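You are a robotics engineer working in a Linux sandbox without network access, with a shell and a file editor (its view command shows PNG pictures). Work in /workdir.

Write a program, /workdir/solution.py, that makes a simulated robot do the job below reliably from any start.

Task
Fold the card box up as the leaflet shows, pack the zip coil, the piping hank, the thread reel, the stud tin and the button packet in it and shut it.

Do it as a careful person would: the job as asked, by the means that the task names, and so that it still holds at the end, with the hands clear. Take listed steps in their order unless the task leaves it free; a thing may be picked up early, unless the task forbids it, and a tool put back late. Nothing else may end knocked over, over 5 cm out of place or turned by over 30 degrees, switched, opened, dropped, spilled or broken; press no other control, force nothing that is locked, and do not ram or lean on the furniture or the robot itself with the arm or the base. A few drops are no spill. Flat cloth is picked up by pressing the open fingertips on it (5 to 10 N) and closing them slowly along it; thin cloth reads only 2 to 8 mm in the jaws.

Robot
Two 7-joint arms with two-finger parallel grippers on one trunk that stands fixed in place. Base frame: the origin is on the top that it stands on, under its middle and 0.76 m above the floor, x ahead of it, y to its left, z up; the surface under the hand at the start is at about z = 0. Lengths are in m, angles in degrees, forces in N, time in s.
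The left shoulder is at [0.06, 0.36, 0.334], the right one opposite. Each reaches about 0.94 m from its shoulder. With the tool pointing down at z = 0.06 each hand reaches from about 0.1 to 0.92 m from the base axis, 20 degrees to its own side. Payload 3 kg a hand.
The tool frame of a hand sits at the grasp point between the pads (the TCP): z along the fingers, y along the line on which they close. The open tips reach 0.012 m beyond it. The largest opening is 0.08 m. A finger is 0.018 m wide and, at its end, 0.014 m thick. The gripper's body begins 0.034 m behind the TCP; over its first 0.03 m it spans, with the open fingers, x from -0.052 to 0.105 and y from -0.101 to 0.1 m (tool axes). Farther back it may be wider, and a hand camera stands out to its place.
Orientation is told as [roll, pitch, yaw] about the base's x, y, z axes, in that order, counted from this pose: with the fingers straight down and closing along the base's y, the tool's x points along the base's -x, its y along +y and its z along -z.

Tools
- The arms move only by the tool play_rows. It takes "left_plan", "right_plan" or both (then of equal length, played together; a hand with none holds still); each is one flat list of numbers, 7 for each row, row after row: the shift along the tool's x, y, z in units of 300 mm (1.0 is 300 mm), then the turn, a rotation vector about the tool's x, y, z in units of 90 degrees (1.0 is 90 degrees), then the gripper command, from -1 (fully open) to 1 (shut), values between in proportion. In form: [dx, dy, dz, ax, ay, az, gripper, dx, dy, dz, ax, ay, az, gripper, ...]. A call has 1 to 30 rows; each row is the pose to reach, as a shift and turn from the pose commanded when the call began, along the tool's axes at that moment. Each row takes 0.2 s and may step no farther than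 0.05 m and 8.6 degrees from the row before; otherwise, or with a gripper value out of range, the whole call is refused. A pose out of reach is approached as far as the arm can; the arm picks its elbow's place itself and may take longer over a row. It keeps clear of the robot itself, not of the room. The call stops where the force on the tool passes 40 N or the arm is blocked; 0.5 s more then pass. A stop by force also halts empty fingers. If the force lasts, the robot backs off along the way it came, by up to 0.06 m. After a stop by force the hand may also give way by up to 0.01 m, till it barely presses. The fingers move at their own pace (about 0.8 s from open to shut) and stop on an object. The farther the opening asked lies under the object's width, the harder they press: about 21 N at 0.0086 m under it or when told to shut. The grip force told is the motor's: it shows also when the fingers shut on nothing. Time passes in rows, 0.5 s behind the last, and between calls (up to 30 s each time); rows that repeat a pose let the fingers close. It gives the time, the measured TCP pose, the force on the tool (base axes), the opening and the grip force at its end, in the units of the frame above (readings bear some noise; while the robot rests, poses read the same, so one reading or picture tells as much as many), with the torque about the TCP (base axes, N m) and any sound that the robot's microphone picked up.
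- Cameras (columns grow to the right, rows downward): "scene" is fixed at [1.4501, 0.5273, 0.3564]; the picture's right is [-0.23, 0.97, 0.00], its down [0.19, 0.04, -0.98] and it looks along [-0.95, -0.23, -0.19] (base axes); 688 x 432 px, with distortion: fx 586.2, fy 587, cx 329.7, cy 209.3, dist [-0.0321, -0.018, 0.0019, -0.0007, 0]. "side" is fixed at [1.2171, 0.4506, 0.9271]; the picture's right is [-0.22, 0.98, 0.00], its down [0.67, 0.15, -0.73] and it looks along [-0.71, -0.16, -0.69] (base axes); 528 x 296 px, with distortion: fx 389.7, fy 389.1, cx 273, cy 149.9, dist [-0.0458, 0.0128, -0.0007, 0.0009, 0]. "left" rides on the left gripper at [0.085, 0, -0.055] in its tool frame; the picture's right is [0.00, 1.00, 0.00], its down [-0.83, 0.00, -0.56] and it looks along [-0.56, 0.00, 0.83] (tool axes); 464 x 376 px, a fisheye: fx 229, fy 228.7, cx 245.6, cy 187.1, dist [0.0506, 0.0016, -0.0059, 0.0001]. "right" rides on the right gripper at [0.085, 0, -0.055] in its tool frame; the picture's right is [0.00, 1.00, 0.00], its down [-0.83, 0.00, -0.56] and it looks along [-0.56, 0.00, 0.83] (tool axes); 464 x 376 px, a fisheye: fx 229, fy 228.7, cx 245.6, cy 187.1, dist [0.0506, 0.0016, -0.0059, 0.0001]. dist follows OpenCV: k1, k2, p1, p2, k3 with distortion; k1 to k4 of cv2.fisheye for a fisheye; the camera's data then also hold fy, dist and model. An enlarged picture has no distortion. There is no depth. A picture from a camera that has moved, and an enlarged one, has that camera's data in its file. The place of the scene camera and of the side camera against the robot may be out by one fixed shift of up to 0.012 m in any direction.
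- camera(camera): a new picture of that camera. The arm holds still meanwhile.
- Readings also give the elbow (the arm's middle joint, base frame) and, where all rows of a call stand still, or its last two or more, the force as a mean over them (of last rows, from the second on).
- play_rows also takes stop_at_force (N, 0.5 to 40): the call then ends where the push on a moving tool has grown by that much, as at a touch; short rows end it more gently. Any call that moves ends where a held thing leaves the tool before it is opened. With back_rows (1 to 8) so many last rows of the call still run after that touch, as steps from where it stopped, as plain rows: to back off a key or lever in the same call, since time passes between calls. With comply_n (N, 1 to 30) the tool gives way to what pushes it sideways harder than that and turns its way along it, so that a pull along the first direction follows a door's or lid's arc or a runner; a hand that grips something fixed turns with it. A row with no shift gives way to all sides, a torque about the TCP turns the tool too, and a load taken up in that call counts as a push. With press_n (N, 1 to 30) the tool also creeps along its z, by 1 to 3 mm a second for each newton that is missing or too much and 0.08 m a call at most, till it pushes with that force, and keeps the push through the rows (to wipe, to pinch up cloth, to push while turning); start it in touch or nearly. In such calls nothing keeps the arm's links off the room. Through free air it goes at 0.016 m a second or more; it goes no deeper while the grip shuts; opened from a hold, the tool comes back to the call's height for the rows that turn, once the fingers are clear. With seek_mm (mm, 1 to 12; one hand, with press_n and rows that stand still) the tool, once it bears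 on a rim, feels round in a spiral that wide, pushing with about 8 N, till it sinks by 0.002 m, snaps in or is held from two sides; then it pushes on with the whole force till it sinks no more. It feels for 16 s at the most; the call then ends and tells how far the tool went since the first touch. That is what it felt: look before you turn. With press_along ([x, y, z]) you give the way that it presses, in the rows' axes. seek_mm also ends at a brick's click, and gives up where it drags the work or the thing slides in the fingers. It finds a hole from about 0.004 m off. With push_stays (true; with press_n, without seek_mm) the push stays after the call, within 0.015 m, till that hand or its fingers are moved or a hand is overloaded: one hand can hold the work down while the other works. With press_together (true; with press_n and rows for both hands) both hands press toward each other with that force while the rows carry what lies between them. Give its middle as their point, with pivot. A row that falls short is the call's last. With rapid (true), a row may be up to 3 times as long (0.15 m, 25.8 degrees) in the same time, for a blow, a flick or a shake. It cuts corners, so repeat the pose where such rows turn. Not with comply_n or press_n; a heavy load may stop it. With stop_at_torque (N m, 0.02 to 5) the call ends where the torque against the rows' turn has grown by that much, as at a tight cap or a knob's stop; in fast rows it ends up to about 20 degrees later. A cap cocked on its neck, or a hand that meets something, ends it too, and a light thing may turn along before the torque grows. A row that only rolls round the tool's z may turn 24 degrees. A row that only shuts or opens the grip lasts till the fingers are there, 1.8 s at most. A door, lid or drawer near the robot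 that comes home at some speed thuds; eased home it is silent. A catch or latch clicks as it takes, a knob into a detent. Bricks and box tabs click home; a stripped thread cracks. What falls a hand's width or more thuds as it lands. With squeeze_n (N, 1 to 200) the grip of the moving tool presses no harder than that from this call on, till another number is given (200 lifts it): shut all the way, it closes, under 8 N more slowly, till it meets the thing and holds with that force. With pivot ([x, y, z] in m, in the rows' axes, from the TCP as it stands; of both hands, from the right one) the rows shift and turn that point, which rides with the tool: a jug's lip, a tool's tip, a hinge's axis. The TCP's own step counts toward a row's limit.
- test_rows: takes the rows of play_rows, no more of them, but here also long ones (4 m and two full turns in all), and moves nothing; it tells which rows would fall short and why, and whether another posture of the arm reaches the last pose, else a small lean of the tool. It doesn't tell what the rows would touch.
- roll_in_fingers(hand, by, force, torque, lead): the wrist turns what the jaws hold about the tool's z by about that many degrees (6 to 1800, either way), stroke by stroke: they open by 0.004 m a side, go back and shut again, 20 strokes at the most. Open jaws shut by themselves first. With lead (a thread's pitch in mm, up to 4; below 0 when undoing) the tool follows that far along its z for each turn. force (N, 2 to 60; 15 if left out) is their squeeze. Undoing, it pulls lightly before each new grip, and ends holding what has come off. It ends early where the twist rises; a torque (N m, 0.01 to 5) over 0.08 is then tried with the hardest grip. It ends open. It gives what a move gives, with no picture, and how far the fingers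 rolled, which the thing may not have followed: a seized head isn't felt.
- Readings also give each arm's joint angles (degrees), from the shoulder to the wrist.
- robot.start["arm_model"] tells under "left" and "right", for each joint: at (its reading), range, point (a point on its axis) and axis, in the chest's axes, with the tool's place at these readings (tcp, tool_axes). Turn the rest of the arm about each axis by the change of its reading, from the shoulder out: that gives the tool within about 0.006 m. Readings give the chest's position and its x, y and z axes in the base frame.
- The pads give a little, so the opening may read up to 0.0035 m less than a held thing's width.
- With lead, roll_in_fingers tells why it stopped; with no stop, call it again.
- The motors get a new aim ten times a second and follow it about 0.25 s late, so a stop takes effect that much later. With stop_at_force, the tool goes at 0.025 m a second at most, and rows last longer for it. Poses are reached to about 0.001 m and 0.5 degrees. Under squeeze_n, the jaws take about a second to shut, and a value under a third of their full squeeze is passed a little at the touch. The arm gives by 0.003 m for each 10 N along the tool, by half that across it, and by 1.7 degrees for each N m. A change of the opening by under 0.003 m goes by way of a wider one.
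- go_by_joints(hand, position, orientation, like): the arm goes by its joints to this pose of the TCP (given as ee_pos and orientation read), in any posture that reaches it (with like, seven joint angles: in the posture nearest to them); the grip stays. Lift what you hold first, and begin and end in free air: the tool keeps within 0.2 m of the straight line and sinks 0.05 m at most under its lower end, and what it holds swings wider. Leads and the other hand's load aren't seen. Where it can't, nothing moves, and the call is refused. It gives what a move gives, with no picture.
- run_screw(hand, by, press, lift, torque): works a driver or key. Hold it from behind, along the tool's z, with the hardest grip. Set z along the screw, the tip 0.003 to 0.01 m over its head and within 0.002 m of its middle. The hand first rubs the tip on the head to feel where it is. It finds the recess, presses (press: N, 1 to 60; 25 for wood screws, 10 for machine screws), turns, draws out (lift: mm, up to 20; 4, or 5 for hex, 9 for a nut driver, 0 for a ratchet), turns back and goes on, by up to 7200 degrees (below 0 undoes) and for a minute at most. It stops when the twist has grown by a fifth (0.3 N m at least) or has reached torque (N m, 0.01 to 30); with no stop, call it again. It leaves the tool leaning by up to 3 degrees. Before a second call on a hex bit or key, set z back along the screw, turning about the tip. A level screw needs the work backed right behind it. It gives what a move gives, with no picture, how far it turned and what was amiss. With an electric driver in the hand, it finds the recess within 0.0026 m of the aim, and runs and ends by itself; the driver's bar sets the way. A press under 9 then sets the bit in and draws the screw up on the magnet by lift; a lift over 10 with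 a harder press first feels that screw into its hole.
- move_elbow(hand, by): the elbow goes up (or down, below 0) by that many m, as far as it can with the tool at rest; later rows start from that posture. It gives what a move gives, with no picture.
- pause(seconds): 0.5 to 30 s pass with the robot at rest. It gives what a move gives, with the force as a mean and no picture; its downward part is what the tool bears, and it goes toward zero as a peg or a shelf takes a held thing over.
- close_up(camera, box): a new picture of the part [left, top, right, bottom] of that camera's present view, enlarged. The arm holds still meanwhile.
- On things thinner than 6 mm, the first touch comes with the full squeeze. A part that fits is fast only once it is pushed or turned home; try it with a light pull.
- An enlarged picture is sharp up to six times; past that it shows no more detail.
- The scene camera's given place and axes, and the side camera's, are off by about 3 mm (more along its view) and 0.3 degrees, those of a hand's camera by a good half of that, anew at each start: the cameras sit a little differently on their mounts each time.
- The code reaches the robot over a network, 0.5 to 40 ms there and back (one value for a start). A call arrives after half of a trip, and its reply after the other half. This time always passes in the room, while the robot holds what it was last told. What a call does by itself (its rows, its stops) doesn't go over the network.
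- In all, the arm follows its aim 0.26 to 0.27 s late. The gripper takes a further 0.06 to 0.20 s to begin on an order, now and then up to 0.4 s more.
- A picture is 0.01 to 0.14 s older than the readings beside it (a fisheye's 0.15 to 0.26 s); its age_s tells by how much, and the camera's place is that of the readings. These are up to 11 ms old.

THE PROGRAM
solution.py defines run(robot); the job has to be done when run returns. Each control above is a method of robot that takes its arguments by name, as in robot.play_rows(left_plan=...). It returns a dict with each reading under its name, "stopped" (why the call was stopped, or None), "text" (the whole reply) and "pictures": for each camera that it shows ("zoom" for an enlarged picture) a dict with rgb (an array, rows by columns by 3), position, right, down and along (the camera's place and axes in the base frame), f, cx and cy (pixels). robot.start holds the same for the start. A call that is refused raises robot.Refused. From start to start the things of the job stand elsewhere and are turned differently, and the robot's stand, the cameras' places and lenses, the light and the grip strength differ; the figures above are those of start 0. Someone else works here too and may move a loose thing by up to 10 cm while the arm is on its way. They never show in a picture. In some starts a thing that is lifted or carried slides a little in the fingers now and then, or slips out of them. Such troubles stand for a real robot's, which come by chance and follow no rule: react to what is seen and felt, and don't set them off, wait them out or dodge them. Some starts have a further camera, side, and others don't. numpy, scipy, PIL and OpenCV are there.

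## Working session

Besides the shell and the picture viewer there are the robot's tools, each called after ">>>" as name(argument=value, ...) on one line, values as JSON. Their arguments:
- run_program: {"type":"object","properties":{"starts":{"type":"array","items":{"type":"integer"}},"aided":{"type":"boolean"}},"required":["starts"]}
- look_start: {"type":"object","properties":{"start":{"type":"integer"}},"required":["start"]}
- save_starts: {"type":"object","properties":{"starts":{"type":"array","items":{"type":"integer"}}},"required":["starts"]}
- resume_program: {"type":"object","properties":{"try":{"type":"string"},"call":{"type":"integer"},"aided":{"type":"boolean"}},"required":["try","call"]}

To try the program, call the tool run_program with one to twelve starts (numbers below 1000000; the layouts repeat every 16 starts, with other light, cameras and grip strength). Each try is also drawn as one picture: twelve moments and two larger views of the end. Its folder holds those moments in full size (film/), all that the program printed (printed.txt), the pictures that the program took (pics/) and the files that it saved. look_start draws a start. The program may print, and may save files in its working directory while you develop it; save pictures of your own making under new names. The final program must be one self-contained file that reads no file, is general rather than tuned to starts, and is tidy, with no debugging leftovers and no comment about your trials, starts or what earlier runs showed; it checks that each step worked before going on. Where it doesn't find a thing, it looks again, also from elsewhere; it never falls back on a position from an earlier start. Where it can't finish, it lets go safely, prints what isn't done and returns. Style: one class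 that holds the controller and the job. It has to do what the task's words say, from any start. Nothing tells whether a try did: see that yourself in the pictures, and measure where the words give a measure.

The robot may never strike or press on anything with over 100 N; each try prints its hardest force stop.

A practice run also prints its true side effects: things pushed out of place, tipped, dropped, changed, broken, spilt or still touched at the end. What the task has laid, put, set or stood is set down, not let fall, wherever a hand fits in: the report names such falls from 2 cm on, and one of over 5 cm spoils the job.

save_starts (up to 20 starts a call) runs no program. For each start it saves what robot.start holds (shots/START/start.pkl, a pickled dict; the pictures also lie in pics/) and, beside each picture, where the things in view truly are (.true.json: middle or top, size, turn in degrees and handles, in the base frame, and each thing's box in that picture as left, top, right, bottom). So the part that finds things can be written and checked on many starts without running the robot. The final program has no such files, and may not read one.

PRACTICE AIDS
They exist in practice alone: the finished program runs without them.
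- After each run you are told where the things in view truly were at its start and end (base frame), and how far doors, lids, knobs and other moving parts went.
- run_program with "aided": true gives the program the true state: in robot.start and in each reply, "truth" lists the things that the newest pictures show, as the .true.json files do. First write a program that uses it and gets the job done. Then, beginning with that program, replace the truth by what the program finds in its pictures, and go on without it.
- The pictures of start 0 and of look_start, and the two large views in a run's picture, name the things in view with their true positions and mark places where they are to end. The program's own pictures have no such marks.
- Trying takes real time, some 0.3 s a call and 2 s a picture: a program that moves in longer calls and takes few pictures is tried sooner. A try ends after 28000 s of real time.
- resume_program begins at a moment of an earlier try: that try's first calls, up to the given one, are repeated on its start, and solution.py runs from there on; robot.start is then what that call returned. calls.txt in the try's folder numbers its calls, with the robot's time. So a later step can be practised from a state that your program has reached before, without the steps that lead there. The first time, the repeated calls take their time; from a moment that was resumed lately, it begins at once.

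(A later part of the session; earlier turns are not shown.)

>>> run_program(starts=[0,1,2,3,4,5], aided=true)

```text
start 0: the program ran to its end; ended at 30 s after 6 calls; force stops 0; side effects: none; picture: runs/041_start0/film.png
truly, at the start (base frame, m): card box middle [0.252, 0.255, 0.002], turned 87.0 degrees; zip coil middle [0.609, 0.349, 0.017], turned 171.0 degrees; card box inside top [0.251, 0.255, 0.003], turned 87.0 degrees; piping hank middle [0.595, 0.26, 0.016], turned 171.0 degrees; thread reel middle [0.528, 0.322, 0.018], turned 171.0 degrees; stud tin middle [0.512, 0.213, 0.015], turned 171.0 degrees; button packet middle [0.58, 0.166, 0.016], turned 171.0 degrees; card box right front ear middle [0.371, 0.377, 0.002], turned to -0.0 degrees (shut 90.0, open 0.0); card box right side middle [0.258, 0.383, 0.002], turned to 0.0 degrees (shut 90.0, open 0.0); card box left front ear middle [0.359, 0.122, 0.002], turned to -0.0 degrees (shut 90.0, open 0.0); card box inner wall middle [0.425, 0.247, 0.002], turned to -0.0 degrees (shut 90.0, open 0.0); card box wall top middle [0.395, 0.248, 0.002], turned to -0.0 degrees (shut 90.0, open 0.0); card box front wall middle [0.366, 0.249, 0.002], turned to -0.0 degrees (shut 90.0, open 0.0); leaflet middle [0.301, -0.117, 0.133], turned 172.0 degrees; notions tray middle [0.559, 0.266, 0.006], turned 171.0 degrees; card box right back ear middle [0.146, 0.388, 0.002], turned to 0.0 degrees (shut 90.0, open 0.0)
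truly, at the end (base frame, m): card box middle [0.252, 0.255, 0.002], turned 87.0 degrees; zip coil middle [0.609, 0.349, 0.017], turned 171.0 degrees; card box inside top [0.251, 0.255, 0.003], turned 87.0 degrees; piping hank middle [0.595, 0.26, 0.016], turned 171.0 degrees; thread reel middle [0.528, 0.322, 0.018], turned 171.0 degrees; stud tin middle [0.512, 0.213, 0.015], turned 171.0 degrees; button packet middle [0.58, 0.166, 0.016], turned 171.0 degrees; card box right front ear middle [0.371, 0.377, 0.002], turned to -0.0 degrees (shut 90.0, open 0.0); card box right side middle [0.258, 0.383, 0.002], turned to 0.0 degrees (shut 90.0, open 0.0); card box left front ear middle [0.359, 0.122, 0.002], turned to -0.0 degrees (shut 90.0, open 0.0); card box inner wall middle [0.425, 0.247, 0.002], turned to -0.0 degrees (shut 90.0, open 0.0); card box wall top middle [0.395, 0.248, 0.002], turned to -0.0 degrees (shut 90.0, open 0.0); leaflet middle [0.301, -0.117, 0.133], turned 172.0 degrees; card box front wall middle [0.366, 0.249, 0.002], turned to -0.0 degrees (shut 90.0, open 0.0); notions tray middle [0.559, 0.266, 0.006], turned 171.0 degrees; card box right back ear middle [0.146, 0.388, 0.002], turned to 0.0 degrees (shut 90.0, open 0.0)
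truly, parts that move: card box right front ear turns from 90 (shut) to 0 (open) degrees: -0 at the start, -0 to -0 on the way, -0 at the end; card box right side turns from 90 (shut) to 0 (open) degrees: 0 at the start, 0 to 0 on the way, 0 at the end; card box left front ear turns from 90 (shut) to 0 (open) degrees: -0 at the start, -0 to -0 on the way, -0 at the end; card box inner wall turns from 90 (shut) to 0 (open) degrees: -0 at the start, -0 to -0 on the way, -0 at the end; card box wall top turns from 90 (shut) to 0 (open) degrees: -0 at the start, -0 to -0 on the way, -0 at the end; card box front wall turns from 90 (shut) to 0 (open) degrees: -0 at the start, -0 to -0 on the way, -0 at the end; card box right back ear turns from 90 (shut) to 0 (open) degrees: 0 at the start, 0 to 0 on the way, 0 at the end
begin 19:06:10
end 19:07:02 rows 33.8 cam 2.6 zoom 1.8 pause 14.1 30.1

start 1: the program ran to its end; ended at 30 s after 6 calls; force stops 0; side effects: none; picture: runs/041_start1/film.png
truly, at the start (base frame, m): card box middle [0.25, 0.243, 0.002], turned 95.0 degrees; zip coil middle [0.519, 0.179, 0.017], turned -3.0 degrees; card box inside top [0.248, 0.243, 0.003], turned 95.0 degrees; piping hank middle [0.524, 0.269, 0.016], turned -3.0 degrees; thread reel middle [0.597, 0.215, 0.018], turned -3.0 degrees; stud tin middle [0.601, 0.325, 0.015], turned -3.0 degrees; button packet middle [0.529, 0.364, 0.016], turned -3.0 degrees; card box right front ear middle [0.352, 0.379, 0.002], turned to -0.0 degrees (shut 90.0, open 0.0); leaflet middle [0.406, -0.085, 0.133], turned 166.0 degrees; card box right side middle [0.24, 0.371, 0.002], turned to 0.0 degrees (shut 90.0, open 0.0); card box wall top middle [0.393, 0.254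, 0.002], turned to -0.0 degrees (shut 90.0, open 0.0); card box front wall middle [0.363, 0.252, 0.002], turned to -0.0 degrees (shut 90.0, open 0.0); card box inner wall middle [0.422, 0.257, 0.002], turned to -0.0 degrees (shut 90.0, open 0.0); card box left front ear middle [0.372, 0.124, 0.002], turned to -0.0 degrees (shut 90.0, open 0.0); notions tray middle [0.56, 0.267, 0.006], turned -3.0 degrees; card box right back ear middle [0.128, 0.362, 0.002], turned to 0.0 degrees (shut 90.0, open 0.0)
truly, at the end (base frame, m): card box middle [0.25, 0.243, 0.002], turned 95.0 degrees; zip coil middle [0.519, 0.179, 0.017], turned -3.0 degrees; card box inside top [0.248, 0.243, 0.003], turned 95.0 degrees; piping hank middle [0.524, 0.269, 0.016], turned -3.0 degrees; thread reel middle [0.597, 0.215, 0.018], turned -3.0 degrees; stud tin middle [0.601, 0.325, 0.015], turned -3.0 degrees; button packet middle [0.529, 0.364, 0.016], turned -3.0 degrees; card box right front ear middle [0.352, 0.379, 0.002], turned to -0.0 degrees (shut 90.0, open 0.0); leaflet middle [0.406, -0.085, 0.133], turned 166.0 degrees; card box right side middle [0.24, 0.371, 0.002], turned to 0.0 degrees (shut 90.0, open 0.0); card box wall top middle [0.393, 0.254, 0.002], turned to -0.0 degrees (shut 90.0, open 0.0); card box front wall middle [0.363, 0.252, 0.002], turned to -0.0 degrees (shut 90.0, open 0.0); card box inner wall middle [0.422, 0.257, 0.002], turned to -0.0 degrees (shut 90.0, open 0.0); card box left front ear middle [0.372, 0.124, 0.002], turned to -0.0 degrees (shut 90.0, open 0.0); notions tray middle [0.56, 0.267, 0.006], turned -3.0 degrees; card box right back ear middle [0.128, 0.362, 0.002], turned to 0.0 degrees (shut 90.0, open 0.0)
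truly, parts that move: card box right front ear turns from 90 (shut) to 0 (open) degrees: -0 at the start, -0 to -0 on the way, -0 at the end; card box right side turns from 90 (shut) to 0 (open) degrees: 0 at the start, 0 to 0 on the way, 0 at the end; card box wall top turns from 90 (shut) to 0 (open) degrees: -0 at the start, -0 to -0 on the way, -0 at the end; card box front wall turns from 90 (shut) to 0 (open) degrees: -0 at the start, -0 to -0 on the way, -0 at the end; card box inner wall turns from 90 (shut) to 0 (open) degrees: -0 at the start, -0 to -0 on the way, -0 at the end; card box left front ear turns from 90 (shut) to 0 (open) degrees: -0 at the start, -0 to -0 on the way, -0 at the end; card box right back ear turns from 90 (shut) to 0 (open) degrees: 0 at the start, 0 to 0 on the way, 0 at the end
begin 19:06:52
end 19:07:40 rows 28.7 cam 2.3 zoom 1.4 pause 15.2 30.3

start 2: the program ran to its end; ended at 30 s after 6 calls; force stops 0; side effects: none; picture: runs/041_start2/film.png
truly, at the start (base frame, m): card box middle [0.235, 0.299, 0.002], turned 91.0 degrees; zip coil middle [0.607, 0.293, 0.017], turned -179.0 degrees; card box inside top [0.233, 0.299, 0.003], turned 91.0 degrees; piping hank middle [0.609, 0.203, 0.016], turned -179.0 degrees; thread reel middle [0.532, 0.252, 0.018], turned -179.0 degrees; stud tin middle [0.536, 0.142, 0.015], turned -179.0 degrees; button packet middle [0.611, 0.108, 0.016], turned -179.0 degrees; card box right front ear middle [0.345, 0.429, 0.002], turned to -0.0 degrees (shut 90.0, open 0.0); notions tray middle [0.573, 0.203, 0.006], turned -179.0 degrees; card box inner wall middle [0.407, 0.302, 0.002], turned to -0.0 degrees (shut 90.0, open 0.0); card box wall top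 middle [0.378, 0.302, 0.002], turned to -0.0 degrees (shut 90.0, open 0.0); iron heat dial middle [0.92, -0.035, 0.087], turned to 0.0 degrees (shut 0.0, open 270.0); card box front wall middle [0.348, 0.301, 0.002], turned to -0.0 degrees (shut 90.0, open 0.0); leaflet middle [0.289, -0.112, 0.133], turned 171.0 degrees; card box right side middle [0.232, 0.427, 0.002], turned to -0.0 degrees (shut 90.0, open 0.0); iron middle [0.92, -0.02, 0.084], turned -90.0 degrees
truly, at the end (base frame, m): card box middle [0.235, 0.299, 0.002], turned 91.0 degrees; zip coil middle [0.607, 0.293, 0.017], turned -179.0 degrees; card box inside top [0.233, 0.299, 0.003], turned 91.0 degrees; piping hank middle [0.609, 0.203, 0.016], turned -179.0 degrees; thread reel middle [0.532, 0.252, 0.018], turned -179.0 degrees; stud tin middle [0.536, 0.142, 0.015], turned -179.0 degrees; button packet middle [0.611, 0.108, 0.016], turned -179.0 degrees; card box right front ear middle [0.345, 0.429, 0.002], turned to -0.0 degrees (shut 90.0, open 0.0); notions tray middle [0.573, 0.203, 0.006], turned -179.0 degrees; card box inner wall middle [0.407, 0.302, 0.002], turned to -0.0 degrees (shut 90.0, open 0.0); card box wall top middle [0.378, 0.302, 0.002], turned to -0.0 degrees (shut 90.0, open 0.0); iron heat dial middle [0.92, -0.035, 0.087], turned to 0.0 degrees (shut 0.0, open 270.0); card box front wall middle [0.348, 0.301, 0.002], turned to -0.0 degrees (shut 90.0, open 0.0); leaflet middle [0.289, -0.112, 0.133], turned 171.0 degrees; card box right side middle [0.232, 0.427, 0.002], turned to -0.0 degrees (shut 90.0, open 0.0); iron middle [0.92, -0.02, 0.084], turned -90.0 degrees
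truly, parts that move: card box right front ear turns from 90 (shut) to 0 (open) degrees: -0 at the start, -0 to -0 on the way, -0 at the end; card box inner wall turns from 90 (shut) to 0 (open) degrees: -0 at the start, -0 to -0 on the way, -0 at the end; card box wall top turns from 90 (shut) to 0 (open) degrees: -0 at the start, -0 to -0 on the way, -0 at the end; iron heat dial turns from 0 (shut) to 270 (open) degrees: 0 at the start, 0 to 0 on the way, 0 at the end; card box front wall turns from 90 (shut) to 0 (open) degrees: -0 at the start, -0 to -0 on the way, -0 at the end; card box right side turns from 90 (shut) to 0 (open) degrees: -0 at the start, -0 to -0 on the way, -0 at the end
begin 19:06:47
end 19:07:34 rows 28.7 cam 2.3 zoom 1.4 pause 14.4 30.3

start 3: the program ran to its end; ended at 30 s after 6 calls; force stops 0; side effects: none; picture: runs/041_start3/film.png
truly, at the start (base frame, m): card box middle [0.242, 0.189, 0.002], turned 101.0 degrees; zip coil middle [0.516, 0.099, 0.017], turned -5.0 degrees; card box inside top [0.24, 0.189, 0.003], turned 101.0 degrees; piping hank middle [0.524, 0.188, 0.016], turned -5.0 degrees; thread reel middle [0.595, 0.132, 0.018], turned -5.0 degrees; stud tin middle [0.602, 0.242, 0.015], turned -5.0 degrees; button packet middle [0.531, 0.283, 0.016], turned -5.0 degrees; card box right front ear middle [0.329, 0.336, 0.002], turned to -0.0 degrees (shut 90.0, open 0.0); iron heat dial middle [0.92, -0.035, 0.087], turned to 0.0 degrees (shut 0.0, open 270.0); swivel cord sleeve middle [0.92, -0.158, 0.094], turned to 0.0 degrees (shut 0.0, open 360.0); iron middle [0.92, -0.02, 0.084], turned -90.0 degrees; card box inner wall middle [0.412, 0.221, 0.002], turned to -0.0 degrees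 (shut 90.0, open 0.0); leaflet middle [0.35, -0.107, 0.133], turned -175.0 degrees; card box wall top middle [0.383, 0.216, 0.002], turned to -0.0 degrees (shut 90.0, open 0.0); notions tray middle [0.559, 0.185, 0.006], turned -5.0 degrees; card box front wall middle [0.353, 0.21, 0.002], turned to -0.0 degrees (shut 90.0, open 0.0)
truly, at the end (base frame, m): card box middle [0.242, 0.189, 0.002], turned 101.0 degrees; zip coil middle [0.516, 0.099, 0.017], turned -5.0 degrees; card box inside top [0.24, 0.189, 0.003], turned 101.0 degrees; piping hank middle [0.524, 0.188, 0.016], turned -5.0 degrees; thread reel middle [0.595, 0.132, 0.018], turned -5.0 degrees; stud tin middle [0.602, 0.242, 0.015], turned -5.0 degrees; button packet middle [0.531, 0.283, 0.016], turned -5.0 degrees; card box right front ear middle [0.329, 0.336, 0.002], turned to -0.0 degrees (shut 90.0, open 0.0); iron heat dial middle [0.92, -0.035, 0.087], turned to 0.0 degrees (shut 0.0, open 270.0); swivel cord sleeve middle [0.92, -0.158, 0.094], turned to 0.0 degrees (shut 0.0, open 360.0); card box inner wall middle [0.412, 0.221, 0.002], turned to -0.0 degrees (shut 90.0, open 0.0); iron middle [0.92, -0.02, 0.084], turned -90.0 degrees; leaflet middle [0.35, -0.107, 0.133], turned -175.0 degrees; card box wall top middle [0.383, 0.216, 0.002], turned to -0.0 degrees (shut 90.0, open 0.0); notions tray middle [0.559, 0.185, 0.006], turned -5.0 degrees; card box front wall middle [0.353, 0.21, 0.002], turned to -0.0 degrees (shut 90.0, open 0.0)
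truly, parts that move: card box right front ear turns from 90 (shut) to 0 (open) degrees: -0 at the start, -0 to -0 on the way, -0 at the end; iron heat dial turns from 0 (shut) to 270 (open) degrees: 0 at the start, 0 to 0 on the way, 0 at the end; swivel cord sleeve turns from 0 (shut) to 360 (open) degrees: 0 at the start, 0 to 0 on the way, 0 at the end; card box inner wall turns from 90 (shut) to 0 (open) degrees: -0 at the start, -0 to -0 on the way, -0 at the end; card box wall top turns from 90 (shut) to 0 (open) degrees: -0 at the start, -0 to -0 on the way, -0 at the end; card box front wall turns from 90 (shut) to 0 (open) degrees: -0 at the start, -0 to -0 on the way, -0 at the end
begin 19:06:08
end 19:07:00 rows 33.9 cam 2.5 zoom 1.9 pause 14.5 30.2

start 4: the program ran to its end; ended at 30 s after 6 calls; force stops 0; side effects: none; picture: runs/041_start4/film.png
truly, at the start (base frame, m): card box middle [0.279, 0.179, 0.002], turned 112.0 degrees; zip coil middle [0.6, 0.366, 0.017], turned -175.0 degrees; card box inside top [0.278, 0.178, 0.003], turned 112.0 degrees; piping hank middle [0.607, 0.276, 0.016], turned -175.0 degrees; thread reel middle [0.527, 0.32, 0.018], turned -175.0 degrees; stud tin middle [0.538, 0.211, 0.015], turned -175.0 degrees; button packet middle [0.615, 0.182, 0.016], turned -175.0 degrees; card box right front ear middle [0.335, 0.34, 0.002], turned to -0.0 degrees (shut 90.0, open 0.0); card box inner wall middle [0.439, 0.245, 0.002], turned to -0.0 degrees (shut 90.0, open 0.0); card box wall top middle [0.412, 0.233, 0.002], turned to -0.0 degrees (shut 90.0, open 0.0); card box front wall middle [0.384, 0.222, 0.002], turned to -0.0 degrees (shut 90.0, open 0.0); card box right side middle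 [0.231, 0.297, 0.002], turned to 0.0 degrees (shut 90.0, open 0.0); leaflet middle [0.391, -0.145, 0.133], turned 172.0 degrees; card box left front ear middle [0.432, 0.103, 0.002], turned to -0.0 degrees (shut 90.0, open 0.0); notions tray middle [0.571, 0.274, 0.006], turned -175.0 degrees; iron heat dial middle [0.92, -0.035, 0.087], turned to 0.0 degrees (shut 0.0, open 270.0)
truly, at the end (base frame, m): card box middle [0.279, 0.179, 0.002], turned 112.0 degrees; zip coil middle [0.6, 0.366, 0.017], turned -175.0 degrees; card box inside top [0.278, 0.178, 0.003], turned 112.0 degrees; piping hank middle [0.607, 0.276, 0.016], turned -175.0 degrees; thread reel middle [0.527, 0.32, 0.018], turned -175.0 degrees; stud tin middle [0.538, 0.211, 0.015], turned -175.0 degrees; button packet middle [0.615, 0.182, 0.016], turned -175.0 degrees; card box right front ear middle [0.335, 0.34, 0.002], turned to -0.0 degrees (shut 90.0, open 0.0); card box inner wall middle [0.439, 0.245, 0.002], turned to -0.0 degrees (shut 90.0, open 0.0); card box wall top middle [0.412, 0.233, 0.002], turned to -0.0 degrees (shut 90.0, open 0.0); card box front wall middle [0.384, 0.222, 0.002], turned to -0.0 degrees (shut 90.0, open 0.0); card box right side middle [0.231, 0.297, 0.002], turned to 0.0 degrees (shut 90.0, open 0.0); leaflet middle [0.391, -0.145, 0.133], turned 172.0 degrees; card box left front ear middle [0.432, 0.103, 0.002], turned to -0.0 degrees (shut 90.0, open 0.0); notions tray middle [0.571, 0.274, 0.006], turned -175.0 degrees; iron heat dial middle [0.92, -0.035, 0.087], turned to 0.0 degrees (shut 0.0, open 270.0)
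truly, parts that move: card box right front ear turns from 90 (shut) to 0 (open) degrees: -0 at the start, -0 to -0 on the way, -0 at the end; card box inner wall turns from 90 (shut) to 0 (open) degrees: -0 at the start, -0 to -0 on the way, -0 at the end; card box wall top turns from 90 (shut) to 0 (open) degrees: -0 at the start, -0 to -0 on the way, -0 at the end; card box front wall turns from 90 (shut) to 0 (open) degrees: -0 at the start, -0 to -0 on the way, -0 at the end; card box right side turns from 90 (shut) to 0 (open) degrees: 0 at the start, 0 to 0 on the way, 0 at the end; card box left front ear turns from 90 (shut) to 0 (open) degrees: -0 at the start, -0 to -0 on the way, -0 at the end; iron heat dial turns from 0 (shut) to 270 (open) degrees: 0 at the start, 0 to 0 on the way, 0 at the end
begin 19:06:10
end 19:07:02 rows 32.6 cam 2.9 zoom 1.8 pause 14.5 30.2

start 5: the program ran to its end; ended at 30 s after 6 calls; force stops 0; side effects: none; picture: runs/041_start5/film.png
truly, at the start (base frame, m): card box middle [0.252, 0.215, 0.002], turned 62.0 degrees; zip coil middle [0.52, 0.127, 0.017], turned 2.0 degrees; card box inside top [0.25, 0.216, 0.003], turned 62.0 degrees; piping hank middle [0.517, 0.217, 0.016], turned 2.0 degrees; thread reel middle [0.594, 0.169, 0.018], turned 2.0 degrees; stud tin middle [0.589, 0.279, 0.015], turned 2.0 degrees; button packet middle [0.513, 0.312, 0.016], turned 2.0 degrees; card box inner wall middle [0.405, 0.136, 0.002], turned to -0.0 degrees (shut 90.0, open 0.0); notions tray middle [0.553, 0.218, 0.006], turned 2.0 degrees; card box wall top middle [0.379, 0.149, 0.002], turned to -0.0 degrees (shut 90.0, open 0.0); card box right side middle [0.311, 0.329, 0.002], turned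 to 0.0 degrees (shut 90.0, open 0.0); card box right front ear middle [0.411, 0.277, 0.002], turned to -0.0 degrees (shut 90.0, open 0.0); leaflet middle [0.313, -0.113, 0.133], turned 166.0 degrees; card box front wall middle [0.352, 0.163, 0.002], turned to -0.0 degrees (shut 90.0, open 0.0); card box left front ear middle [0.292, 0.05, 0.002], turned to -0.0 degrees (shut 90.0, open 0.0); card box right back ear middle [0.211, 0.381, 0.002], turned to 0.0 degrees (shut 90.0, open 0.0)
truly, at the end (base frame, m): card box middle [0.252, 0.215, 0.002], turned 62.0 degrees; zip coil middle [0.52, 0.127, 0.017], turned 2.0 degrees; card box inside top [0.25, 0.216, 0.003], turned 62.0 degrees; piping hank middle [0.517, 0.217, 0.016], turned 2.0 degrees; thread reel middle [0.594, 0.169, 0.018], turned 2.0 degrees; stud tin middle [0.589, 0.279, 0.015], turned 2.0 degrees; button packet middle [0.513, 0.312, 0.016], turned 2.0 degrees; card box inner wall middle [0.405, 0.136, 0.002], turned to -0.0 degrees (shut 90.0, open 0.0); notions tray middle [0.553, 0.218, 0.006], turned 2.0 degrees; card box wall top middle [0.379, 0.149, 0.002], turned to -0.0 degrees (shut 90.0, open 0.0); card box right side middle [0.311, 0.329, 0.002], turned to 0.0 degrees (shut 90.0, open 0.0); card box right front ear middle [0.411, 0.277, 0.002], turned to -0.0 degrees (shut 90.0, open 0.0); leaflet middle [0.313, -0.113, 0.133], turned 166.0 degrees; card box front wall middle [0.352, 0.163, 0.002], turned to -0.0 degrees (shut 90.0, open 0.0); card box left front ear middle [0.292, 0.05, 0.002], turned to -0.0 degrees (shut 90.0, open 0.0); card box right back ear middle [0.211, 0.381, 0.002], turned to 0.0 degrees (shut 90.0, open 0.0)
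truly, parts that move: card box inner wall turns from 90 (shut) to 0 (open) degrees: -0 at the start, -0 to -0 on the way, -0 at the end; card box wall top turns from 90 (shut) to 0 (open) degrees: -0 at the start, -0 to -0 on the way, -0 at the end; card box right side turns from 90 (shut) to 0 (open) degrees: 0 at the start, 0 to 0 on the way, 0 at the end; card box right front ear turns from 90 (shut) to 0 (open) degrees: -0 at the start, -0 to -0 on the way, -0 at the end; card box front wall turns from 90 (shut) to 0 (open) degrees: -0 at the start, -0 to -0 on the way, -0 at the end; card box left front ear turns from 90 (shut) to 0 (open) degrees: -0 at the start, -0 to -0 on the way, -0 at the end; card box right back ear turns from 90 (shut) to 0 (open) degrees: 0 at the start, 0 to 0 on the way, 0 at the end
begin 19:06:10
end 19:07:01 rows 33.0 cam 2.6 zoom 1.7 pause 13.6 30.2
```

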